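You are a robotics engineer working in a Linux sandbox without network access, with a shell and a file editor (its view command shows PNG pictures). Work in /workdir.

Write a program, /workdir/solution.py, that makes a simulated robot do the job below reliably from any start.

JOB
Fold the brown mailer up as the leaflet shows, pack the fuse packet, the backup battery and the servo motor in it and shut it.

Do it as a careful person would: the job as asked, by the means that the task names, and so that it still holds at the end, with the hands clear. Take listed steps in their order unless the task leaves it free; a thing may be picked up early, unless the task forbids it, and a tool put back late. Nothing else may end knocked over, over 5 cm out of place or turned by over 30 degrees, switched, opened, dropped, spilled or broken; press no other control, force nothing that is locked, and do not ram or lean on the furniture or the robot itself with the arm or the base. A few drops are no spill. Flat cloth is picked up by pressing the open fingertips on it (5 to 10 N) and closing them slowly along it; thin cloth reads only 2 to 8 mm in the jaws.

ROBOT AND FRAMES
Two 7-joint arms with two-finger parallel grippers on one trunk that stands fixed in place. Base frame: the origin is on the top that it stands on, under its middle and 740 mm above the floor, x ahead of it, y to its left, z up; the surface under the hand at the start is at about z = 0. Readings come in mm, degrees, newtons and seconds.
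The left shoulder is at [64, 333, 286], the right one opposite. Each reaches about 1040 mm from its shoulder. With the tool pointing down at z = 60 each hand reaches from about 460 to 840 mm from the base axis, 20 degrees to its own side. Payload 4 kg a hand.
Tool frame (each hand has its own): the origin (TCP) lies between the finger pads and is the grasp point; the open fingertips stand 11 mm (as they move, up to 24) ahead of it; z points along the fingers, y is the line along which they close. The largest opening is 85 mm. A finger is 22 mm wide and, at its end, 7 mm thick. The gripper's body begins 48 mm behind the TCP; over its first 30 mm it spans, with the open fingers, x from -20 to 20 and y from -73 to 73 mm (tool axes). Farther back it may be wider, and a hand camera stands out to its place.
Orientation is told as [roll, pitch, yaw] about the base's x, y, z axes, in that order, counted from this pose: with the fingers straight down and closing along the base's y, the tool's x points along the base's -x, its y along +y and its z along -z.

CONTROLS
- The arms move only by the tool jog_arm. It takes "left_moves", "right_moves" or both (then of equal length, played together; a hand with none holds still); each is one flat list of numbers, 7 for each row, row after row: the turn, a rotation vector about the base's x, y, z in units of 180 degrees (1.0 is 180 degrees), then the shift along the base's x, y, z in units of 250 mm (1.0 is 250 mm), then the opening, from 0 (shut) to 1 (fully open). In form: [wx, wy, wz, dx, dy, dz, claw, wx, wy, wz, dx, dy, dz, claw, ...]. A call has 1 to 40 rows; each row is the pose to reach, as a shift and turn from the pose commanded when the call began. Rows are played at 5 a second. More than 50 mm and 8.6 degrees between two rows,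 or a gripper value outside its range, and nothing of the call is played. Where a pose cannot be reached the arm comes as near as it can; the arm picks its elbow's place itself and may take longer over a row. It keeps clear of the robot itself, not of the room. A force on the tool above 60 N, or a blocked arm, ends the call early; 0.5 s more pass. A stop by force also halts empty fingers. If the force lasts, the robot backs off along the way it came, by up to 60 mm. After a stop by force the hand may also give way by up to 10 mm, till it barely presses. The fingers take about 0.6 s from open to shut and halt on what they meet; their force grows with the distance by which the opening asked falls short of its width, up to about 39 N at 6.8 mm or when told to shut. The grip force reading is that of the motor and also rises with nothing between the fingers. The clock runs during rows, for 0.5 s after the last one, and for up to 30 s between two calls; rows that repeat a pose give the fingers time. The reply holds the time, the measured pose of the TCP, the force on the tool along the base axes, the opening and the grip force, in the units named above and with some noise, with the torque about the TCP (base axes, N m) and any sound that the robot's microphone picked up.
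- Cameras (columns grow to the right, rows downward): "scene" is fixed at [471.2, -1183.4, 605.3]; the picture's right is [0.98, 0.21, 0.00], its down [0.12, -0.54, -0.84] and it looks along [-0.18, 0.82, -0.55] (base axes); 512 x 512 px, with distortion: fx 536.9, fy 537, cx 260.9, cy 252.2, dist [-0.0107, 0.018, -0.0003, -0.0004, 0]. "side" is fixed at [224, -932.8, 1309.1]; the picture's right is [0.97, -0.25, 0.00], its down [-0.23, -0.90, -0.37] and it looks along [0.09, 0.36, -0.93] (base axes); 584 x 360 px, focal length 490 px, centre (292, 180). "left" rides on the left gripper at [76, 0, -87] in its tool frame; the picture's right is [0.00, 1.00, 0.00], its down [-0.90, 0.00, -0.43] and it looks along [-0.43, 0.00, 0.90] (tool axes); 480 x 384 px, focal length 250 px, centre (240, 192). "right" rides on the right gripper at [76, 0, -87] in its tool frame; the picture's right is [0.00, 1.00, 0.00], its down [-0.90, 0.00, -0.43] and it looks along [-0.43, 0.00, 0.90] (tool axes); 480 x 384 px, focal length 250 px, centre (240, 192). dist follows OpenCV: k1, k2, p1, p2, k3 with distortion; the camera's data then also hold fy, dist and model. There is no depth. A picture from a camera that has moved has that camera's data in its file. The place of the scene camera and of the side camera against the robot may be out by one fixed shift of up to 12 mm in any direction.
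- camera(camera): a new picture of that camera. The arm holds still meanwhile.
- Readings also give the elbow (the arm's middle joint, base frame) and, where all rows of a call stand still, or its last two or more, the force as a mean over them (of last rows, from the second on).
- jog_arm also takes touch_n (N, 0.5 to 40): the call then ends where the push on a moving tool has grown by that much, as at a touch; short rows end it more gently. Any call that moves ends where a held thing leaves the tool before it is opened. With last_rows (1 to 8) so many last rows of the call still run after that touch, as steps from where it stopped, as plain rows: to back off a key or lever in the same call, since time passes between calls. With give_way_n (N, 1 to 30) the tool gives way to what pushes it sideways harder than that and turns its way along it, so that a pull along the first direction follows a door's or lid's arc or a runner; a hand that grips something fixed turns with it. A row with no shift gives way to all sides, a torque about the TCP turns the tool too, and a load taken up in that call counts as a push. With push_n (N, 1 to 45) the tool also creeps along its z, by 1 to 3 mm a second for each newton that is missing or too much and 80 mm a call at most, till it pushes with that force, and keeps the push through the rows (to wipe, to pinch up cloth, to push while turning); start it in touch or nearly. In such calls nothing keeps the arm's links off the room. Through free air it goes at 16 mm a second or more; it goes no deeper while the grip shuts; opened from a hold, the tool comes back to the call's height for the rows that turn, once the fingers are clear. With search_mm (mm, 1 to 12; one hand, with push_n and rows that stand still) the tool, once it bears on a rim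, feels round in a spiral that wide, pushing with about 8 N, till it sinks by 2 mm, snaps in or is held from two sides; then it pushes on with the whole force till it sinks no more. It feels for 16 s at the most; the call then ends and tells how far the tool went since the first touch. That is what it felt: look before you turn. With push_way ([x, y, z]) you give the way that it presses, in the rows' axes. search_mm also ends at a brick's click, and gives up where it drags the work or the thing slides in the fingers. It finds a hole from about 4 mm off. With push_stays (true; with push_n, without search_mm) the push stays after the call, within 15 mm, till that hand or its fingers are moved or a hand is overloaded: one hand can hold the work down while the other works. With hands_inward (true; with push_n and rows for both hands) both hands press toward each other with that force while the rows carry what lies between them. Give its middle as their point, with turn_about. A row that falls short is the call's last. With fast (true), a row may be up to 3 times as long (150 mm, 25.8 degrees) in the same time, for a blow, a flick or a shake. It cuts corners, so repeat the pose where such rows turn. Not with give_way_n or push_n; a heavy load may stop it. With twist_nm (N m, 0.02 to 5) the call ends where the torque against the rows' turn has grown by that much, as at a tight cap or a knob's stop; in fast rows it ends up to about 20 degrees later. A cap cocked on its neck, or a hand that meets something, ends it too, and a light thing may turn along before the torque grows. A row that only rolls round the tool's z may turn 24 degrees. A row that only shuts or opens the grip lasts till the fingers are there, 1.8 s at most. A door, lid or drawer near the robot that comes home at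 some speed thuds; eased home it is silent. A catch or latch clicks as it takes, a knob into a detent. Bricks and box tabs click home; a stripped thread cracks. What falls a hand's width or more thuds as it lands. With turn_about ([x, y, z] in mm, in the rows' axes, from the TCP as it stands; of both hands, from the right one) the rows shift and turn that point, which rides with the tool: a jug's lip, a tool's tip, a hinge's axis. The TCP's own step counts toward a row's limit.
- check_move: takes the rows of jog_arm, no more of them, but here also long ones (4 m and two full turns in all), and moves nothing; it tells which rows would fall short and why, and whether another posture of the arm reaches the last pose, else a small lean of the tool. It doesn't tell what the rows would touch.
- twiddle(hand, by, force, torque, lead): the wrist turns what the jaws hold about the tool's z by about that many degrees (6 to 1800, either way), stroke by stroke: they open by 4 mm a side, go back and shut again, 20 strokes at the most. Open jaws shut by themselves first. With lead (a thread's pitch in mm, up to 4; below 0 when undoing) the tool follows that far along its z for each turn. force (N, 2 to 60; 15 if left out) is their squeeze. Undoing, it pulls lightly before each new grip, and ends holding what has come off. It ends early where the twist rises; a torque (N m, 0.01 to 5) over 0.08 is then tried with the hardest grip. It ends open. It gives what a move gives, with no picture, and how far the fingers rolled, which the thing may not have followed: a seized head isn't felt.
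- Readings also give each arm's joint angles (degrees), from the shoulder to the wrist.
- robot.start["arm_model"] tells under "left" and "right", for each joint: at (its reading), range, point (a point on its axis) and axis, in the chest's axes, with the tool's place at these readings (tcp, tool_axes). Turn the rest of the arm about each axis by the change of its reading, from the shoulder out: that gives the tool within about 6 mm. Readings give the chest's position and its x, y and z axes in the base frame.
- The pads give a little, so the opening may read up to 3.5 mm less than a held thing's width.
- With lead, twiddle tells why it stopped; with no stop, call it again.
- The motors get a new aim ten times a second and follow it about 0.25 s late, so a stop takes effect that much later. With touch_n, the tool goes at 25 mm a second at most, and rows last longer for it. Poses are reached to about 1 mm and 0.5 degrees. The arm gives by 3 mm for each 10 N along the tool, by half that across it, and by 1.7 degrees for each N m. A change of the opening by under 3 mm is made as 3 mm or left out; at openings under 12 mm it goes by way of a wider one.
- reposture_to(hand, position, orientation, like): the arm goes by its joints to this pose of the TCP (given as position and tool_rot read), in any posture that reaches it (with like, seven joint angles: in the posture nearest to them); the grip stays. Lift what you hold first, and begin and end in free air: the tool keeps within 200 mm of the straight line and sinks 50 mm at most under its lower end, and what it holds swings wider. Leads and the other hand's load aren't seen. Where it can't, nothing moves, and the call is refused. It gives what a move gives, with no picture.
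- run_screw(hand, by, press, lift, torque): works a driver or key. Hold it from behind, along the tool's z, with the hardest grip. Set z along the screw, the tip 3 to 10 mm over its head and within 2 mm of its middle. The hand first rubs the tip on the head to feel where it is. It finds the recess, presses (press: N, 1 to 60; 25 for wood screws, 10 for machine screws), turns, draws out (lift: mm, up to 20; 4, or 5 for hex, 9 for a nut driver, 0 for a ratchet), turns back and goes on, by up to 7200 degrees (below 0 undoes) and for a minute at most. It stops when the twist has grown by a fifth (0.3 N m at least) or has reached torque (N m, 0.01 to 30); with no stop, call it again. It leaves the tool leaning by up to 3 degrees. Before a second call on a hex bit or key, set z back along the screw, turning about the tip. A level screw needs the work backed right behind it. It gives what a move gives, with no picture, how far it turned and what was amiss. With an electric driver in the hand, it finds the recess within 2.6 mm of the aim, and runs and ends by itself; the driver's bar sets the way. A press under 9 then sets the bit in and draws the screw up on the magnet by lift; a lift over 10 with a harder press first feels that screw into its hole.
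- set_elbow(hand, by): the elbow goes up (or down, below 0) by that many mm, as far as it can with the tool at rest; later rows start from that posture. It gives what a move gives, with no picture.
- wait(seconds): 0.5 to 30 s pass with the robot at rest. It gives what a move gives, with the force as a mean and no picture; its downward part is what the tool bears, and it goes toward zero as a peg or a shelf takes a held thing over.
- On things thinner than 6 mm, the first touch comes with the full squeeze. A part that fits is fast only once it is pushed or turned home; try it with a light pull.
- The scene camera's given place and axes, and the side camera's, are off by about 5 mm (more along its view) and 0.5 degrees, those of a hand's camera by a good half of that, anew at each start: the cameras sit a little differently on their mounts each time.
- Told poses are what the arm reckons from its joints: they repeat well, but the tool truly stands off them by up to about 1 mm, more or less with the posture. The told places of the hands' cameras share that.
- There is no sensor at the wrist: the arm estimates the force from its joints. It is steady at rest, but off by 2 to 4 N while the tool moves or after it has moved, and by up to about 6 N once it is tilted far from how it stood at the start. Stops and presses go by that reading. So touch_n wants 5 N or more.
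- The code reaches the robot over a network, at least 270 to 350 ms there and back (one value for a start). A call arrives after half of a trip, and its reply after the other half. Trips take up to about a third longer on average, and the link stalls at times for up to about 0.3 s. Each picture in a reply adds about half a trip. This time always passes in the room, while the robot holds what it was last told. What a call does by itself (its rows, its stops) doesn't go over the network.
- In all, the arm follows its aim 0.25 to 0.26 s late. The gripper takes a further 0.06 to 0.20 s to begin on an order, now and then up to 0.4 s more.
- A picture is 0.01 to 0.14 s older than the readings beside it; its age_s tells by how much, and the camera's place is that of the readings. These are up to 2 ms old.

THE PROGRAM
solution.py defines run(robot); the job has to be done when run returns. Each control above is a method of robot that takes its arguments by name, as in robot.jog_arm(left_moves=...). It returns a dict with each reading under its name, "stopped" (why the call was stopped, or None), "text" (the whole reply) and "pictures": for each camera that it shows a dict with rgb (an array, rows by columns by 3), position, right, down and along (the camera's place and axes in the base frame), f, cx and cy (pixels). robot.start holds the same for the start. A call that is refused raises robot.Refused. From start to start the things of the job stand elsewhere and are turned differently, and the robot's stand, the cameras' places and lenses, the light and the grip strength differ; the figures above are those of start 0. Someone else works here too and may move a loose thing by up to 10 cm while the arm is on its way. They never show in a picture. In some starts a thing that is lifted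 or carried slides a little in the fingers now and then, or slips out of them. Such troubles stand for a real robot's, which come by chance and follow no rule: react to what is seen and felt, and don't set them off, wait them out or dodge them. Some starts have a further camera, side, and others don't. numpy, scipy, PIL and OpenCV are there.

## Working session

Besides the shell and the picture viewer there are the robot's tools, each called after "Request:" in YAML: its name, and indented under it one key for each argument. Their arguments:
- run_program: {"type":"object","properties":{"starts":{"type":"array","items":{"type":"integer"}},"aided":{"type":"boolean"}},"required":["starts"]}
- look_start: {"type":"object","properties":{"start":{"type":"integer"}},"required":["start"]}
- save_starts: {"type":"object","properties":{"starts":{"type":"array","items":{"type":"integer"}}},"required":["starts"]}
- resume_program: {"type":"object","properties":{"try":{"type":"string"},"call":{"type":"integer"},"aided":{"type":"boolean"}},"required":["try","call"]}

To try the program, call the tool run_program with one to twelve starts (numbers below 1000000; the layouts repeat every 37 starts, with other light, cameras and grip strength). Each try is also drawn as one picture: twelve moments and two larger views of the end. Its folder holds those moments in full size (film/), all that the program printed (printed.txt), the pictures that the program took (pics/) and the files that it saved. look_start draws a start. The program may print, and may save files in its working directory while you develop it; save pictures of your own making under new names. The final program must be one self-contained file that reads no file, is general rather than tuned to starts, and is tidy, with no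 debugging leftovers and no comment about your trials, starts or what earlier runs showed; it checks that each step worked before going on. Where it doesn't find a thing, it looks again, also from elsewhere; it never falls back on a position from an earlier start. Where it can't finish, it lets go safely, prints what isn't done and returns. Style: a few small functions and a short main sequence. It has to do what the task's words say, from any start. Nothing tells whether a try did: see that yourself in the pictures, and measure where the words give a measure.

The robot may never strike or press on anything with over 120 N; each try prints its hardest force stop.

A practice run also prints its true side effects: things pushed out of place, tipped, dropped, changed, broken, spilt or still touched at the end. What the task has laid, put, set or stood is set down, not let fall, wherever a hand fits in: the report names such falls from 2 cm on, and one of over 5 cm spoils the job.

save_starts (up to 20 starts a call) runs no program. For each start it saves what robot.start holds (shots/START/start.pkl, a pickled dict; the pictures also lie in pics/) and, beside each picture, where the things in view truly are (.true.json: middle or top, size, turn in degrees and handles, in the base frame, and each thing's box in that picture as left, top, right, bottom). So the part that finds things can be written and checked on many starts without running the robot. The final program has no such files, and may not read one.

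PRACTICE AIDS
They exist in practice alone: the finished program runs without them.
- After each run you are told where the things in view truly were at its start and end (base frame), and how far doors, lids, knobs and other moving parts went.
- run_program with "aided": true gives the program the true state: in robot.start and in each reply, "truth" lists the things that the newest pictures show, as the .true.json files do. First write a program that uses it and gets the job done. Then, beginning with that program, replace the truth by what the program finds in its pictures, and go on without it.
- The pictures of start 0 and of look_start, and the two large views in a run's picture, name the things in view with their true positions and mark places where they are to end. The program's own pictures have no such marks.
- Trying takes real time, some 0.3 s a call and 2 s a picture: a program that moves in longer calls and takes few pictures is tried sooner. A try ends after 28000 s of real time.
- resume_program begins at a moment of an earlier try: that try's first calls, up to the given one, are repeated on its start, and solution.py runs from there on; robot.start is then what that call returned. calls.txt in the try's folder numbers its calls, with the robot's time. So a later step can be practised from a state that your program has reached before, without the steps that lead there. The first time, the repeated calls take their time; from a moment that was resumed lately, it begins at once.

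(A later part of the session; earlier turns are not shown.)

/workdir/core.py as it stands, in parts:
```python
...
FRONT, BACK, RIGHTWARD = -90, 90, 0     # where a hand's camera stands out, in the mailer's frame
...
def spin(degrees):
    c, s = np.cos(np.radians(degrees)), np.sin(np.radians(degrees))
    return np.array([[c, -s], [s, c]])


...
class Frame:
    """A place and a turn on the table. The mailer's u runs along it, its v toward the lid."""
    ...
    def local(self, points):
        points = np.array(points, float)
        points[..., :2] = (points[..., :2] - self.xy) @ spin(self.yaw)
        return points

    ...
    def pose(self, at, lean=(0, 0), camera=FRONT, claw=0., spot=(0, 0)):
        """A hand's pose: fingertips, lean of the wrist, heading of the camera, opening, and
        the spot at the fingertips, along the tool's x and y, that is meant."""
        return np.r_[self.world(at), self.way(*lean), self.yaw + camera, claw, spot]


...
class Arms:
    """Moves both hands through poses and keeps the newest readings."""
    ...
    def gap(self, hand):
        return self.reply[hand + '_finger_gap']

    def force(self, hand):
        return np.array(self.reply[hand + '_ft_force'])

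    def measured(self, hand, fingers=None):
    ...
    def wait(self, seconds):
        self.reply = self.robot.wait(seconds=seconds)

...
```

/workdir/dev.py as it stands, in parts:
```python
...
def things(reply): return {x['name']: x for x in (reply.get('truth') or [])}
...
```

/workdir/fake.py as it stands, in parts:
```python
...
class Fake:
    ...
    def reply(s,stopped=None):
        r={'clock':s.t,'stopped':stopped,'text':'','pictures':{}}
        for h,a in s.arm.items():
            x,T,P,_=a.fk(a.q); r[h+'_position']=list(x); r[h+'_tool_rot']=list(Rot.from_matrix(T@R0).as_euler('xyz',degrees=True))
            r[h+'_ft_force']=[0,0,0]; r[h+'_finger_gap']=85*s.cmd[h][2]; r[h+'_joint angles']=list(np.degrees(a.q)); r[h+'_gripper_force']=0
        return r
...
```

Request:
resume_program:
  try: "runs/028_start33"
  call: 78
  aided: true

```text
start 33: the program ran to its end; ended at 243 s after 15 calls; force stops 0; side effects: spares mailer is still touched; spares mailer left inner is still touched; picture: runs/032_start33/film.png
truly, at the start (base frame, mm): brown mailer middle [318.0, -444.0, 2.0], turned -69.0 degrees; fuse packet middle [503.0, -657.0, 9.0], turned -113.0 degrees; brown mailer inside top [322.0, -442.0, 3.0], turned -69.0 degrees; backup battery middle [641.0, -555.0, 9.0], turned -105.0 degrees; servo motor middle [449.0, -722.0, 9.0], turned 118.0 degrees; leaflet middle [607.0, -165.0, 133.0], turned -42.0 degrees; brown mailer right back ear middle [443.0, -526.0, 2.0], turned to 0.0 degrees (shut 90.0, open 0.0); brown mailer right lid wing middle [523.0, -485.0, 2.0], turned to 0.0 degrees (shut 90.0, open 0.0); brown mailer right outer wall middle [364.0, -565.0, 2.0], turned to -0.0 degrees (shut 90.0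, open 0.0); brown mailer back wall middle [402.0, -412.0, 2.0], turned to -0.0 degrees (shut 90.0, open 0.0); brown mailer right wall top middle [376.0, -598.0, 2.0], turned to 0.0 degrees (shut 90.0, open 0.0); brown mailer lid middle [484.0, -382.0, 2.0], turned to -0.0 degrees (shut 90.0, open 0.0); brown mailer right inner wall middle [388.0, -630.0, 2.0], turned to 0.0 degrees (shut 90.0, open 0.0); brown mailer right front ear middle [278.0, -587.0, 2.0], turned to -0.0 degrees (shut 90.0, open 0.0); brown mailer tuck flap middle [562.0, -352.0, 2.0], turned to -0.0 degrees (shut 90.0, open 0.0); brown mailer front wall middle [235.0, -475.0, 2.0], turned to 0.0 degrees (shut 90.0, open 0.0)
truly, at the end (base frame, mm): brown mailer middle [386.0, -335.0, 2.0], turned -55.0 degrees; fuse packet middle [503.0, -657.0, 9.0], turned -113.0 degrees; brown mailer inside top [390.0, -332.0, 3.0], turned -55.0 degrees; backup battery middle [641.0, -555.0, 9.0], turned -105.0 degrees; servo motor middle [449.0, -722.0, 9.0], turned 118.0 degrees; brown mailer left inner wall middle [318.0, -238.0, 61.0], turned to 101.3 degrees (shut 90.0, open 0.0); brown mailer left outer wall middle [316.0, -236.0, 23.0], turned to 43.2 degrees (shut 90.0, open 0.0); brown mailer left back ear middle [364.0, -232.0, 38.0], turned to 85.9 degrees (shut 90.0, open 0.0); brown mailer left front ear middle [296.0, -278.0, 37.0], turned to 81.7 degrees (shut 90.0, open 0.0); brown mailer left wall top middle [301.0, -216.0, 48.0], turned to 16.2 degrees (shut 90.0, open 0.0); brown mailer right front ear middle [411.0, -438.0, 37.0], turned to 81.8 degrees (shut 90.0, open 0.0); brown mailer right back ear middle [478.0, -391.0, 38.0], turned to 81.8 degrees (shut 90.0, open 0.0); brown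 mailer front wall middle [333.0, -372.0, 32.0], turned to 76.4 degrees (shut 90.0, open 0.0); brown mailer back wall middle [440.0, -296.0, 32.0], turned to 73.3 degrees (shut 90.0, open 0.0); brown mailer right outer wall middle [462.0, -441.0, 2.0], turned to 0.3 degrees (shut 90.0, open 0.0); brown mailer left lid wing middle [390.0, -196.0, 118.0], turned to 0.1 degrees (shut 90.0, open 0.0)
truly, parts that move: brown mailer right back ear turns from 90 (shut) to 0 (open) degrees: 0 at the start, 0 to 82 on the way, 81.8 at the end; brown mailer right lid wing turns from 90 (shut) to 0 (open) degrees: 0 at the start, 0 to 0 on the way, 0 at the end; brown mailer right outer wall turns from 90 (shut) to 0 (open) degrees: -0 at the start, -0 to 0.3 on the way, 0.3 at the end; brown mailer back wall turns from 90 (shut) to 0 (open) degrees: -0 at the start, -0 to 78.5 on the way, 73.3 at the end; brown mailer right wall top turns from 90 (shut) to 0 (open) degrees: 0 at the start, 0 to 0.4 on the way, 0.4 at the end; brown mailer lid turns from 90 (shut) to 0 (open) degrees: -0 at the start, -0 to 8.7 on the way, 8.7 at the end; brown mailer right inner wall turns from 90 (shut) to 0 (open) degrees: 0 at the start, 0 to 0 on the way, 0 at the end; brown mailer right front ear turns from 90 (shut) to 0 (open) degrees: -0 at the start, -0 to 82.3 on the way, 81.8 at the end
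r60 box [ 1. -1.] [47, 11, 65, 82, 75, 74] s,z 38 66 F [-3.  1. -2.] 0.0 []
r90 box [ 1. -1.] [76, 11, 66, 85, 75, 74] s,z 1 77 F [-4.  3.  2.] 0.0 []
a box [ 1. -1.] [87, 11, 64, 89, 75, 74] s,z -14 76 F [-3.  1.  2.] 0.0 []
b box [ 1. -1.] [91, 13, 72, 94, 75, 74] s,z -21 73 F [-4.  2.  3.] 0.0 []
c box [ 1. -1.] [96, 18, 76, 112, 75, 74] s,z -27 70 F [-6.  2.  7.] 0.0 []
d box [ 1. -1.] [96, 21, 88, 116, 73, 72] s,z -33 65 F [-3.  1.  8.] 0.0 []
e box [ 1. -1.] [97, 21, 89, 116, 74, 71] s,z -38 62 F [-4.  1. 12.] 0.0 []
f box [ 1. -1.] [92, 15, 79, 97, 73, 71] s,z -45 69 F [-3.  1. -1.] 0.0 []
open box [ 1. -1.] [45, 14, 84, 83, 73, 71] s,z -8 73 F [-0. -0.  1.] 59.1 []
D box [ 1. -1.] [56, 17, 100, 116, 75, 73] s,z -17 66 F [-6.  2. 19.] 42.0 []
E box [ 1. -1.] [66, 18, 97, 138, 80, 78] s,z -19 53 F [ 3.  2. 20.] 40.8 []
F box [ 1. -1.] [46, 16, 101, 87, 76, 73] s,z -5 34 F [ 0. -0.  5.] 35.7 []
G box [ 1. -1.] [45, 16, 101, 86, 76, 73] s,z -4 33 F [-0.  0.  5.] 35.7 []
o box [ 1. -1.] [43, 16, 101, 82, 76, 73] s,z -4 32 F [-2. -1.  6.] 35.1 []
```

```bash
cd /workdir; cat >> dev.py <<'EOF'
def wall_report(arms, box, side, tag):
    hand = 'left' if side < 0 else 'right'; T = things(arms.reply); F = arms.force(hand); F[:2] = F[:2] @ spin(box.yaw); p = box.local(arms.measured(hand)[:3])
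    m = T.get('brown mailer')
    print(tag, 't%.0f' % arms.reply['clock'], 'box', m and box.local(m['centre']).round(), [round(T['brown mailer ' + n]['now']) if 'brown mailer ' + n in T else None for n in (hand + ' outer wall', hand + ' wall top', hand + ' inner wall', hand + ' front ear', 'front wall', 'back wall', 'lid')], 's,z', round(side * p[0] - 98), round(p[2]), 'F', F.round(), arms.gap(hand),
          [l[:90] for l in arms.reply['text'].split('\n') if l and not l.startswith(('clock', 'left', 'right', 'chest', 'stops so', 'taken'))] or '')
EOF
cat > res.py <<'EOF'
def run(robot):
    arms = Arms(robot); box = Frame(385, -333, -55); side = -1; hand = 'left'
    def go(tag, *path, **k): arms.go(hand, *path, **k); wall_report(arms, box, side, tag)
    def jaws(inner, outer, z): return box.pose((side * (98 + (inner + outer) / 2), 0, z), claw=(outer - inner) / 85)
    arms.aim['left'] = arms.measured('left', [0, 0, 0])
    arms.wait(5); wall_report(arms, box, side, 'dwell')
    go('down', jaws(-3.3, -3.3, 25), step=2, rest=3)
    go('down', jaws(-3.3, -3.3, 17), step=2, rest=3)
    go('down', jaws(-3.3, -3.3, 10), step=2, rest=3)
    go('o', jaws(-10, 3.5, 12), rest=4)
    go('o', jaws(-18, 12, 14), rest=4)
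EOF
tail -3 runs/030_start33/calls.txt; cat core.py dev.py seq.py seq2.py res.py > solution.py
```

```text
91 238.2 s jog_arm
92 240.1 s jog_arm
93 240.5 s camera
```

Request:
resume_program:
  try: "runs/030_start33"
  call: 92
  aided: true

```text
start 33: the program ran to its end; ended at 257 s after 6 calls; force stops 0; side effects: spares mailer left inner is still touched; spares mailer right front ear is still touched; spares mailer right dust is still touched; spares mailer right back ear is still touched; picture: runs/033_start33/film.png
truly, at the start (base frame, mm): brown mailer middle [318.0, -444.0, 2.0], turned -69.0 degrees; fuse packet middle [503.0, -657.0, 9.0], turned -113.0 degrees; brown mailer inside top [322.0, -442.0, 3.0], turned -69.0 degrees; backup battery middle [641.0, -555.0, 9.0], turned -105.0 degrees; servo motor middle [449.0, -722.0, 9.0], turned 118.0 degrees; leaflet middle [607.0, -165.0, 133.0], turned -42.0 degrees; brown mailer right back ear middle [443.0, -526.0, 2.0], turned to 0.0 degrees (shut 90.0, open 0.0); brown mailer right lid wing middle [523.0, -485.0, 2.0], turned to 0.0 degrees (shut 90.0, open 0.0); brown mailer right outer wall middle [364.0, -565.0, 2.0], turned to -0.0 degrees (shut 90.0, open 0.0); brown mailer back wall middle [402.0, -412.0, 2.0], turned to -0.0 degrees (shut 90.0, open 0.0); brown mailer right wall top middle [376.0, -598.0, 2.0], turned to 0.0 degrees (shut 90.0, open 0.0); brown mailer lid middle [484.0, -382.0, 2.0], turned to -0.0 degrees (shut 90.0, open 0.0); brown mailer right inner wall middle [388.0, -630.0, 2.0], turned to 0.0 degrees (shut 90.0, open 0.0); brown mailer right front ear middle [278.0, -587.0, 2.0], turned to -0.0 degrees (shut 90.0, open 0.0);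 brown mailer tuck flap middle [562.0, -352.0, 2.0], turned to -0.0 degrees (shut 90.0, open 0.0); brown mailer front wall middle [235.0, -475.0, 2.0], turned to 0.0 degrees (shut 90.0, open 0.0)
truly, at the end (base frame, mm): brown mailer middle [385.0, -334.0, 3.0], turned -55.0 degrees; fuse packet middle [503.0, -657.0, 9.0], turned -113.0 degrees; brown mailer inside top [388.0, -331.0, 4.0], turned -55.0 degrees; backup battery middle [641.0, -555.0, 9.0], turned -105.0 degrees; servo motor middle [449.0, -722.0, 9.0], turned 118.0 degrees; brown mailer left outer wall middle [328.0, -254.0, 36.0], turned to 89.9 degrees (shut 90.0, open 0.0); brown mailer left inner wall middle [335.0, -263.0, 41.0], turned to 118.7 degrees (shut 90.0, open 0.0); brown mailer left front ear middle [304.0, -275.0, 35.0], turned to 89.6 degrees (shut 90.0, open 0.0); brown mailer left back ear middle [356.0, -238.0, 34.0], turned to 89.6 degrees (shut 90.0, open 0.0); brown mailer left wall top middle [330.0, -256.0, 70.0], turned to 50.8 degrees (shut 90.0, open 0.0); brown mailer right back ear middle [471.0, -398.0, 31.0], turned to 74.5 degrees (shut 90.0, open 0.0); brown mailer right front ear middle [417.0, -436.0, 32.0], turned to 73.6 degrees (shut 90.0, open 0.0); brown mailer right outer wall middle [460.0, -440.0, 2.0], turned to 1.3 degrees (shut 90.0, open 0.0); brown mailer right wall top middle [480.0, -468.0, 2.0], turned to 0.4 degrees (shut 90.0, open 0.0); brown mailer right lid wing middle [504.0, -387.0, 120.0], turned to -2.6 degrees (shut 90.0, open 0.0); brown mailer right inner wall middle [500.0, -496.0, 2.0], turned to -0.0 degrees (shut 90.0, open 0.0)
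truly, parts that move: brown mailer right back ear turns from 90 (shut) to 0 (open) degrees: 0 at the start, 0 to 82 on the way, 74.5 at the end; brown mailer right lid wing turns from 90 (shut) to 0 (open) degrees: 0 at the start, -2.6 to 1.1 on the way, -2.6 at the end; brown mailer right outer wall turns from 90 (shut) to 0 (open) degrees: -0 at the start, -0 to 2.6 on the way, 1.3 at the end; brown mailer back wall turns from 90 (shut) to 0 (open) degrees: -0 at the start, -0 to 90.7 on the way, 90.2 at the end; brown mailer right wall top turns from 90 (shut) to 0 (open) degrees: 0 at the start, 0 to 0.4 on the way, 0.4 at the end; brown mailer lid turns from 90 (shut) to 0 (open) degrees: -0 at the start, -7.4 to 8.7 on the way, -7.4 at the end; brown mailer right inner wall turns from 90 (shut) to 0 (open) degrees: 0 at the start, 0 to 0 on the way, -0 at the end; brown mailer right front ear turns from 90 (shut) to 0 (open) degrees: -0 at the start, -0 to 82.3 on the way, 73.6 at the end
dwell t246 box [ 1. -1.  2.] [90, 58, 121, 90, None, None, None] s,z -4 32 F [-1.  3.  0.] 9.3 
down t248 box [ 1. -1.  2.] [90, 59, 121, 90, None, None, None] s,z -4 32 F [-4.  5.  9.] 9.3 
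down t251 box [ 1. -1.  2.] [90, 59, 120, 90, None, None, None] s,z -4 32 F [-10.   6.  21.] 9.3 
down t253 box [ 1. -1.  2.] [90, 60, 119, 90, None, None, None] s,z -4 31 F [-14.   7.  32.] 9.3 
o t255 box [ 1. -1.  3.] [90, 58, 120, 90, None, None, None] s,z -3 11 F [0. 0. 1.] 13.2 
o t257 box [ 1. -1.  3.] [90, 51, 119, 90, None, None, None] s,z -3 13 F [1. 1. 0.] 30.3
```

```bash
cd /workdir; cat > res.py <<'EOF'
def run(robot):
    arms = Arms(robot); box = Frame(385, -336, -54); side = -1; hand = 'left'
    def go(tag, *path, **k): arms.go(hand, *path, **k); wall_report(arms, box, side, tag)
    def tip(s, z, lean): return box.pose((side * (98 + s), 0, z), (side * lean, 0), FRONT, 0, (0, side * 7))
    def jaws(inner, outer, z): return box.pose((side * (98 + (inner + outer) / 2), 0, z), claw=(outer - inner) / 85)
    arms.aim['left'] = arms.measured('left', [0, 0, -7])
    go('a', tip(-15, 76, 0), step=5)
    go('b', tip(-16, 70, 0), step=4)
    go('c', tip(-20, 65, 0), step=3)
    go('d', tip(-25, 60, 0), step=3)
    go('e', tip(-29, 55, 0), step=3, rest=10)
    go('f', tip(-16, 68, 0), step=4)
    go('g', tip(-30, 68, 0), tip(-42, 66, 0), step=5)
    go('open', jaws(-35, 21, 70), step=8, rest=2)
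    go('D', jaws(-35, 21, 57), jaws(-35, 4, 52), step=6)
    go('E', jaws(-30, 3, 33), step=8)
    go('F', jaws(-9, 2.5, 30), step=2.5)
    go('G', jaws(-3.3, -3.3, 30), rest=3)
    go('o', jaws(-25, 12, 30), rest=3)
EOF
sed -n 79,88p runs/030_start33/calls.txt | tr '\n' ';'; cat core.py dev.py seq.py seq2.py res.py > solution.py
```

```text
79 215.3 s jog_arm;80 216.9 s jog_arm;81 219.7 s jog_arm;82 220.3 s camera;83 224.7 s jog_arm;84 226.4 s jog_arm;85 228.1 s jog_arm;86 229.8 s jog_arm;87 232.4 s jog_arm;88 232.7 s camera;
```

Request:
resume_program:
  try: "runs/030_start33"
  call: 85
  aided: true

```text
start 33: the program ran to its end; ended at 254 s after 13 calls; force stops 0; side effects: spares mailer left inner is still touched; spares mailer right front ear is still touched; spares mailer right dust is still touched; spares mailer right back ear is still touched; picture: runs/034_start33/film.png
truly, at the start (base frame, mm): brown mailer middle [318.0, -444.0, 2.0], turned -69.0 degrees; fuse packet middle [503.0, -657.0, 9.0], turned -113.0 degrees; brown mailer inside top [322.0, -442.0, 3.0], turned -69.0 degrees; backup battery middle [641.0, -555.0, 9.0], turned -105.0 degrees; servo motor middle [449.0, -722.0, 9.0], turned 118.0 degrees; leaflet middle [607.0, -165.0, 133.0], turned -42.0 degrees; brown mailer right back ear middle [443.0, -526.0, 2.0], turned to 0.0 degrees (shut 90.0, open 0.0); brown mailer right lid wing middle [523.0, -485.0, 2.0], turned to 0.0 degrees (shut 90.0, open 0.0); brown mailer right outer wall middle [364.0, -565.0, 2.0], turned to -0.0 degrees (shut 90.0, open 0.0); brown mailer back wall middle [402.0, -412.0, 2.0], turned to -0.0 degrees (shut 90.0, open 0.0); brown mailer right wall top middle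 [376.0, -598.0, 2.0], turned to 0.0 degrees (shut 90.0, open 0.0); brown mailer lid middle [484.0, -382.0, 2.0], turned to -0.0 degrees (shut 90.0, open 0.0); brown mailer right inner wall middle [388.0, -630.0, 2.0], turned to 0.0 degrees (shut 90.0, open 0.0); brown mailer right front ear middle [278.0, -587.0, 2.0], turned to -0.0 degrees (shut 90.0, open 0.0); brown mailer tuck flap middle [562.0, -352.0, 2.0], turned to -0.0 degrees (shut 90.0, open 0.0); brown mailer front wall middle [235.0, -475.0, 2.0], turned to 0.0 degrees (shut 90.0, open 0.0)
truly, at the end (base frame, mm): brown mailer middle [387.0, -338.0, 2.0], turned -54.0 degrees; fuse packet middle [503.0, -657.0, 9.0], turned -113.0 degrees; brown mailer inside top [390.0, -336.0, 3.0], turned -54.0 degrees; backup battery middle [641.0, -555.0, 9.0], turned -105.0 degrees; servo motor middle [449.0, -722.0, 9.0], turned 118.0 degrees; brown mailer left back ear middle [355.0, -240.0, 32.0], turned to 84.1 degrees (shut 90.0, open 0.0); brown mailer left front ear middle [303.0, -279.0, 32.0], turned to 84.1 degrees (shut 90.0, open 0.0); brown mailer right back ear middle [472.0, -399.0, 32.0], turned to 78.9 degrees (shut 90.0, open 0.0); brown mailer right front ear middle [419.0, -438.0, 32.0], turned to 78.3 degrees (shut 90.0, open 0.0); brown mailer left inner wall middle [308.0, -231.0, 26.0], turned to 145.2 degrees (shut 90.0, open 0.0); brown mailer left outer wall middle [311.0, -234.0, 11.0], turned to 17.7 degrees (shut 90.0, open 0.0); brown mailer right outer wall middle [464.0, -443.0, 2.0], turned to 0.8 degrees (shut 90.0, open 0.0); brown mailer left wall top middle [292.0, -208.0, 23.0], turned to 13.5 degrees (shut 90.0, open 0.0); brown mailer right wall top middle [484.0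, -471.0, 2.0], turned to 0.4 degrees (shut 90.0, open 0.0); brown mailer right lid wing middle [505.0, -388.0, 120.0], turned to -1.7 degrees (shut 90.0, open 0.0); brown mailer left lid wing middle [375.0, -210.0, 120.0], turned to 0.1 degrees (shut 90.0, open 0.0)
truly, parts that move: brown mailer right back ear turns from 90 (shut) to 0 (open) degrees: 0 at the start, 0 to 82 on the way, 78.9 at the end; brown mailer right lid wing turns from 90 (shut) to 0 (open) degrees: 0 at the start, -1.7 to 1.1 on the way, -1.7 at the end; brown mailer right outer wall turns from 90 (shut) to 0 (open) degrees: -0 at the start, -0 to 2.6 on the way, 0.8 at the end; brown mailer back wall turns from 90 (shut) to 0 (open) degrees: -0 at the start, -0 to 90.7 on the way, 90.2 at the end; brown mailer right wall top turns from 90 (shut) to 0 (open) degrees: 0 at the start, 0 to 0.4 on the way, 0.4 at the end; brown mailer lid turns from 90 (shut) to 0 (open) degrees: -0 at the start, -0 to 8.7 on the way, 8.7 at the end; brown mailer right inner wall turns from 90 (shut) to 0 (open) degrees: 0 at the start, 0 to 0 on the way, -0 at the end; brown mailer right front ear turns from 90 (shut) to 0 (open) degrees: -0 at the start, -0 to 82.3 on the way, 78.3 at the end
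a t230 box [0. 0. 2.] [88, 10, 64, 89, None, None, None] s,z -15 76 F [-2.  4.  4.] 0.0 
b t231 box [0. 0. 2.] [89, 13, 77, 89, None, None, None] s,z -18 72 F [-1.  3.  6.] 0.0 
c t233 box [0. 0. 2.] [90, 19, 82, 90, None, None, None] s,z -21 70 F [-3.  4. 10.] 0.0 
d t234 box [0. 0. 2.] [90, 23, 101, 90, None, None, None] s,z -26 64 F [-1.  2.  7.] 0.0 
e t238 box [0. 0. 2.] [84, 19, 111, 89, None, None, None] s,z -29 56 F [1. 2. 6.] 0.0 
f t240 box [0. 0. 2.] [71, 15, 98, 88, None, None, None] s,z -16 67 F [0. 2. 0.] 0.0 
g t242 box [0. 0. 2.] [86, 14, 92, 89, None, None, None] s,z -42 65 F [-3.  1.  1.] 0.0 
open t244 box [0. 0. 2.] [39, 13, 94, 84, None, None, None] s,z -7 69 F [-0.  2.  0.] 56.4 
D t246 box [3. 0. 2.] [33, 17, 120, 103, None, None, None] s,z -15 51 F [-3.  2.  2.] 39.6 
E t248 box [3. 0. 2.] [26, 16, 142, 91, None, None, None] s,z -13 32 F [-1.  2.  3.] 32.7 
F t250 box [3. 0. 2.] [22, 15, 145, 88, None, None, None] s,z -3 29 F [1. 0. 1.] 11.1 
G t252 box [3. 0. 2.] [22, 15, 145, 87, None, None, None] s,z -4 29 F [3. 1. 0.] 3.3 
o t254 box [3. 0. 2.] [18, 14, 145, 84, None, None, None] s,z -6 29 F [-1. -0.  2.] 36.9
```

```bash
cd /workdir; cat > res.py <<'EOF'
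def run(robot):
    arms = Arms(robot); box = Frame(385, -336, -54); side = -1; hand = 'left'
    def go(tag, *path, **k): arms.go(hand, *path, **k); wall_report(arms, box, side, tag)
    def tip(s, z, lean): return box.pose((side * (98 + s), 0, z), (side * lean, 0), FRONT, 0, (0, side * 7))
    def jaws(inner, outer, z): return box.pose((side * (98 + (inner + outer) / 2), 0, z), claw=(outer - inner) / 85)
    def hook(s, z, lean, gap): return box.pose((side * (98 + s), 0, z), (side * lean, 0), FRONT, gap / 85, (0, -side * gap / 2))
    arms.aim['left'] = arms.measured('left', [0, 0, -7])
    go('a', tip(2, 74, 5), tip(-10, 74, 0), step=4)
    go('b', tip(-11, 67, 0), step=4)
    go('c', tip(-15, 62, 0), step=3)
    go('d', tip(-20, 58, 0), step=3)
    go('e', tip(-24, 54, 0), step=3, rest=25)
    go('f', tip(-13, 68, 0), tip(0, 76, 10), tip(30, 70, 25), tip(70, 55, 35), hook(95, 30, 35, 30), step=12)
    go('g', hook(68, 44, 35, 30), hook(45, 53, 35, 30), hook(25, 55, 35, 30), hook(4, 52, 35, 30), step=10)
    go('D', hook(3, 50, 0, 42), step=6, turn=4)
    go('E', jaws(-30, 3, 33), step=8)
    go('F', jaws(-9, 2.5, 30), step=2.5)
    go('G', jaws(-3.3, -3.3, 30), rest=3)
    go('o', jaws(-25, 12, 30), rest=3)
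EOF
cat core.py dev.py seq.py seq2.py res.py > solution.py
```

```text
(no output)
```

Request:
resume_program:
  try: "runs/030_start33"
  call: 85
  aided: true

```text
start 33: the program ran to its end; ended at 260 s after 12 calls; force stops 0; side effects: spares mailer left inner is still touched; spares mailer right front ear is still touched; spares mailer right dust is still touched; spares mailer right back ear is still touched; picture: runs/035_start33/film.png
truly, at the start (base frame, mm): brown mailer middle [318.0, -444.0, 2.0], turned -69.0 degrees; fuse packet middle [503.0, -657.0, 9.0], turned -113.0 degrees; brown mailer inside top [322.0, -442.0, 3.0], turned -69.0 degrees; backup battery middle [641.0, -555.0, 9.0], turned -105.0 degrees; servo motor middle [449.0, -722.0, 9.0], turned 118.0 degrees; leaflet middle [607.0, -165.0, 133.0], turned -42.0 degrees; brown mailer right back ear middle [443.0, -526.0, 2.0], turned to 0.0 degrees (shut 90.0, open 0.0); brown mailer right lid wing middle [523.0, -485.0, 2.0], turned to 0.0 degrees (shut 90.0, open 0.0); brown mailer right outer wall middle [364.0, -565.0, 2.0], turned to -0.0 degrees (shut 90.0, open 0.0); brown mailer back wall middle [402.0, -412.0, 2.0], turned to -0.0 degrees (shut 90.0, open 0.0); brown mailer right wall top middle [376.0, -598.0, 2.0], turned to 0.0 degrees (shut 90.0, open 0.0); brown mailer lid middle [484.0, -382.0, 2.0], turned to -0.0 degrees (shut 90.0, open 0.0); brown mailer right inner wall middle [388.0, -630.0, 2.0], turned to 0.0 degrees (shut 90.0, open 0.0); brown mailer right front ear middle [278.0, -587.0, 2.0], turned to -0.0 degrees (shut 90.0, open 0.0); brown mailer tuck flap middle [562.0, -352.0, 2.0], turned to -0.0 degrees (shut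 90.0, open 0.0); brown mailer front wall middle [235.0, -475.0, 2.0], turned to 0.0 degrees (shut 90.0, open 0.0)
truly, at the end (base frame, mm): brown mailer middle [385.0, -335.0, 2.0], turned -54.0 degrees; fuse packet middle [503.0, -657.0, 9.0], turned -113.0 degrees; brown mailer inside top [389.0, -333.0, 3.0], turned -54.0 degrees; backup battery middle [641.0, -555.0, 9.0], turned -105.0 degrees; servo motor middle [449.0, -722.0, 9.0], turned 118.0 degrees; brown mailer left inner wall middle [338.0, -269.0, 43.0], turned to 114.5 degrees (shut 90.0, open 0.0); brown mailer left wall top middle [329.0, -256.0, 68.0], turned to 39.0 degrees (shut 90.0, open 0.0); brown mailer left outer wall middle [328.0, -255.0, 33.0], turned to 88.5 degrees (shut 90.0, open 0.0); brown mailer left front ear middle [304.0, -277.0, 32.0], turned to 89.4 degrees (shut 90.0, open 0.0); brown mailer left back ear middle [356.0, -239.0, 32.0], turned to 89.4 degrees (shut 90.0, open 0.0); brown mailer right back ear middle [471.0, -398.0, 32.0], turned to 76.6 degrees (shut 90.0, open 0.0); brown mailer right front ear middle [418.0, -437.0, 32.0], turned to 75.8 degrees (shut 90.0, open 0.0); brown mailer right outer wall middle [461.0, -441.0, 2.0], turned to 0.8 degrees (shut 90.0, open 0.0); brown mailer right wall top middle [482.0, -469.0, 2.0], turned to 0.4 degrees (shut 90.0, open 0.0); brown mailer right lid wing middle [504.0, -387.0, 120.0], turned to -1.7 degrees (shut 90.0, open 0.0); brown mailer left lid wing middle [374.0, -208.0, 121.0], turned to 0.1 degrees (shut 90.0, open 0.0)
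truly, parts that move: brown mailer right back ear turns from 90 (shut) to 0 (open) degrees: 0 at the start, 0 to 78.5 on the way, 76.6 at the end; brown mailer right lid wing turns from 90 (shut) to 0 (open) degrees: 0 at the start, -1.7 to 0 on the way, -1.7 at the end; brown mailer right outer wall turns from 90 (shut) to 0 (open) degrees: -0 at the start, -0 to 1.3 on the way, 0.8 at the end; brown mailer back wall turns from 90 (shut) to 0 (open) degrees: -0 at the start, -0 to -0 on the way, -0 at the end; brown mailer right wall top turns from 90 (shut) to 0 (open) degrees: 0 at the start, 0 to 0.4 on the way, 0.4 at the end; brown mailer lid turns from 90 (shut) to 0 (open) degrees: -0 at the start, -0 to -0 on the way, -0 at the end; brown mailer right inner wall turns from 90 (shut) to 0 (open) degrees: 0 at the start, 0 to 0 on the way, -0 at the end; brown mailer right front ear turns from 90 (shut) to 0 (open) degrees: -0 at the start, -0 to 77.7 on the way, 75.8 at the end
a t230 box [0. 0. 2.] [83, 12, 73, 89, None, None, None] s,z -10 75 F [-2.  3.  4.] 0.0 
b t232 box [0. 0. 2.] [85, 14, 83, 89, None, None, None] s,z -13 72 F [-2.  3.  9.] 0.0 
c t233 box [0. 0. 2.] [88, 17, 93, 89, None, None, None] s,z -17 69 F [-2.  4. 12.] 0.0 
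d t235 box [0. 0. 2.] [85, 17, 115, 89, None, None, None] s,z -22 61 F [0. 2. 8.] 0.0 
e t241 box [0. 0. 2.] [85, 15, 117, 89, None, None, None] s,z -26 57 F [-0.  3.  7.] 0.0 
f t245 box [0. 0. 2.] [36, 6, 68, 84, None, None, None] s,z 95 29 F [-2.  3. -0.] 29.7 
g t249 box [0. 0. 2.] [90, 10, 91, 90, None, None, None] s,z 4 51 F [-3.  1. -0.] 30.0 
D t252 box [0. 0. 2.] [89, 11, 112, 89, None, None, None] s,z 4 50 F [-2.  1.  1.] 39.6 
E t254 box [1. 1. 2.] [89, 13, 133, 90, None, None, None] s,z -13 32 F [0. 1. 3.] 31.2 
F t257 box [1. 1. 2.] [90, 40, 129, 90, None, None, None] s,z -6 30 F [5. 2. 2.] 14.7 
G t258 box [-1.  1.  2.] [90, 55, 124, 90, None, None, None] s,z -3 29 F [1. 4. 1.] 9.3 
o t260 box [-1.  1.  2.] [88, 39, 114, 89, None, None, None] s,z -6 29 F [-1.  1.  1.] 37.2
```

```bash
cd /workdir; cat > res.py <<'EOF'
def run(robot):
    arms = Arms(robot); box = Frame(385, -336, -54); side = -1; hand = 'left'
    def go(tag, *path, **k): arms.go(hand, *path, **k); wall_report(arms, box, side, tag)
    def flat(s, z, lean=0, cam=-155): return box.pose((side * (98 + s), 0, z), (side * lean, 0), cam)
    def jaws(inner, outer, z): return box.pose((side * (98 + (inner + outer) / 2), 0, z), claw=(outer - inner) / 85)
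    def hook(s, z, lean, gap): return box.pose((side * (98 + s), 0, z), (side * lean, 0), FRONT, gap / 85, (0, -side * gap / 2))
    arms.aim['left'] = arms.measured('left', [0, 0, 0])
    go('rot', flat(13, 78), step=4)
    go('a', flat(-3, 76), step=4)
    go('b', flat(-5, 67), step=4)
    go('c', flat(-10, 62), step=3)
    go('d', flat(-15, 58), step=3)
    go('e', flat(-19, 54), step=3, rest=25)
    go('f', flat(-7, 68), flat(7, 76, 10), flat(37, 72, 25), flat(85, 55, 35, -120), hook(100, 30, 35, 30), step=12)
    go('g', hook(68, 44, 35, 30), hook(45, 53, 35, 30), hook(25, 55, 35, 30), hook(4, 52, 35, 30), step=10)
    go('D', hook(3, 50, 0, 42), step=6, turn=4)
    go('E', jaws(-30, 3, 33), step=8)
    go('F', jaws(-9, 2.5, 30), step=2.5)
    go('G', jaws(-3.3, -3.3, 30), rest=3)
    go('o', jaws(-25, 12, 30), rest=3)
EOF
cat core.py dev.py seq.py seq2.py res.py > solution.py
```

```text
(no output)
```

Request:
resume_program:
  try: "runs/030_start33"
  call: 85
  aided: true

```text
start 33: the program ran to its end; ended at 264 s after 14 calls; force stops 0; side effects: spares mailer left inner is still touched; spares mailer right front ear is still touched; spares mailer right dust is still touched; spares mailer right back ear is still touched; picture: runs/036_start33/film.png
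truly, at the start (base frame, mm): brown mailer middle [318.0, -444.0, 2.0], turned -69.0 degrees; fuse packet middle [503.0, -657.0, 9.0], turned -113.0 degrees; brown mailer inside top [322.0, -442.0, 3.0], turned -69.0 degrees; backup battery middle [641.0, -555.0, 9.0], turned -105.0 degrees; servo motor middle [449.0, -722.0, 9.0], turned 118.0 degrees; leaflet middle [607.0, -165.0, 133.0], turned -42.0 degrees; brown mailer right back ear middle [443.0, -526.0, 2.0], turned to 0.0 degrees (shut 90.0, open 0.0); brown mailer right lid wing middle [523.0, -485.0, 2.0], turned to 0.0 degrees (shut 90.0, open 0.0); brown mailer right outer wall middle [364.0, -565.0, 2.0], turned to -0.0 degrees (shut 90.0, open 0.0); brown mailer back wall middle [402.0, -412.0, 2.0], turned to -0.0 degrees (shut 90.0, open 0.0); brown mailer right wall top middle [376.0, -598.0, 2.0], turned to 0.0 degrees (shut 90.0, open 0.0); brown mailer lid middle [484.0, -382.0, 2.0], turned to -0.0 degrees (shut 90.0, open 0.0); brown mailer right inner wall middle [388.0, -630.0, 2.0], turned to 0.0 degrees (shut 90.0, open 0.0); brown mailer right front ear middle [278.0, -587.0, 2.0], turned to -0.0 degrees (shut 90.0, open 0.0); brown mailer tuck flap middle [562.0, -352.0, 2.0], turned to -0.0 degrees (shut 90.0, open 0.0); brown mailer front wall middle [235.0, -475.0, 2.0], turned to 0.0 degrees (shut 90.0, open 0.0)
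truly, at the end (base frame, mm): brown mailer middle [384.0, -332.0, 2.0], turned -55.0 degrees; fuse packet middle [503.0, -657.0, 9.0], turned -113.0 degrees; brown mailer inside top [387.0, -330.0, 3.0], turned -55.0 degrees; backup battery middle [641.0, -555.0, 9.0], turned -105.0 degrees; servo motor middle [449.0, -722.0, 9.0], turned 118.0 degrees; brown mailer left inner wall middle [339.0, -269.0, 41.0], turned to 76.9 degrees (shut 90.0, open 0.0); brown mailer left wall top middle [328.0, -253.0, 66.0], turned to 72.1 degrees (shut 90.0, open 0.0); brown mailer left outer wall middle [327.0, -251.0, 34.0], turned to 87.5 degrees (shut 90.0, open 0.0); brown mailer left front ear middle [303.0, -273.0, 32.0], turned to 89.4 degrees (shut 90.0, open 0.0); brown mailer left back ear middle [355.0, -236.0, 32.0], turned to 89.4 degrees (shut 90.0, open 0.0); brown mailer right back ear middle [471.0, -397.0, 31.0], turned to 71.0 degrees (shut 90.0, open 0.0); brown mailer right front ear middle [417.0, -436.0, 31.0], turned to 69.9 degrees (shut 90.0, open 0.0); brown mailer right outer wall middle [460.0, -438.0, 2.0], turned to 0.8 degrees (shut 90.0, open 0.0); brown mailer right wall top middle [480.0, -466.0, 2.0], turned to 0.4 degrees (shut 90.0, open 0.0); brown mailer right lid wing middle [502.0, -384.0, 120.0], turned to -4.7 degrees (shut 90.0, open 0.0); brown mailer left lid wing middle [373.0, -205.0, 121.0], turned to 0.1 degrees (shut 90.0, open 0.0)
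truly, parts that move: brown mailer right back ear turns from 90 (shut) to 0 (open) degrees: 0 at the start, 0 to 78.5 on the way, 71 at the end; brown mailer right lid wing turns from 90 (shut) to 0 (open) degrees: 0 at the start, -4.7 to 0 on the way, -4.7 at the end; brown mailer right outer wall turns from 90 (shut) to 0 (open) degrees: -0 at the start, -0 to 2 on the way, 0.8 at the end; brown mailer back wall turns from 90 (shut) to 0 (open) degrees: -0 at the start, -0 to -0 on the way, -0 at the end; brown mailer right wall top turns from 90 (shut) to 0 (open) degrees: 0 at the start, 0 to 0.4 on the way, 0.4 at the end; brown mailer lid turns from 90 (shut) to 0 (open) degrees: -0 at the start, -0 to -0 on the way, -0 at the end; brown mailer right inner wall turns from 90 (shut) to 0 (open) degrees: 0 at the start, 0 to 0 on the way, -0 at the end; brown mailer right front ear turns from 90 (shut) to 0 (open) degrees: -0 at the start, -0 to 77.7 on the way, 69.9 at the end
rot t231 box [0. 0. 2.] [76, 10, 66, 88, None, None, None] s,z 13 78 F [-1.  2.  1.] 0.0 
a t233 box [0. 0. 2.] [88, 10, 67, 89, None, None, None] s,z -3 76 F [-3.  1.  1.] 0.0 
b t234 box [0. 0. 2.] [90, 13, 76, 90, None, None, None] s,z -7 72 F [-2.  1.  7.] 0.0 
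c t236 box [0. 0. 2.] [90, 39, 62, 90, None, None, None] s,z -11 70 F [-5.  2. 13.] 0.0 
d t237 box [0. 0. 2.] [90, 89, 44, 90, None, None, None] s,z -14 66 F [-7.  3. 13.] 0.0 
e t244 box [0. 0. 2.] [89, 92, 62, 89, None, None, None] s,z -21 57 F [2. 1. 6.] 0.0 
f t248 box [-4.  2.  4.] [48, 52, 44, 87, None, None, None] s,z 100 28 F [-1.  1.  0.] 29.7 
g t252 box [-4.  2.  2.] [90, 66, 43, 90, None, None, None] s,z 7 52 F [-8.  2.  3.] 32.4 
D t255 box [-4.  2.  2.] [90, 67, 53, 90, None, None, None] s,z 5 50 F [-4.  2.  3.] 42.3 
E t258 box [-4.  2.  2.] [90, 79, 64, 90, None, None, None] s,z -12 33 F [-5.  0.  3.] 33.6 
F t261 box [-4.  2.  2.] [90, 80, 88, 90, None, None, None] s,z -3 33 F [-3. -0.  4.] 16.8 
G t263 box [-4.  2.  2.] [90, 75, 95, 90, None, None, None] s,z -3 33 F [-4.  1.  5.] 15.3 
o t264 box [-4.  2.  2.] [88, 72, 77, 89, None, None, None] s,z -7 30 F [0. 1. 1.] 36.9
```

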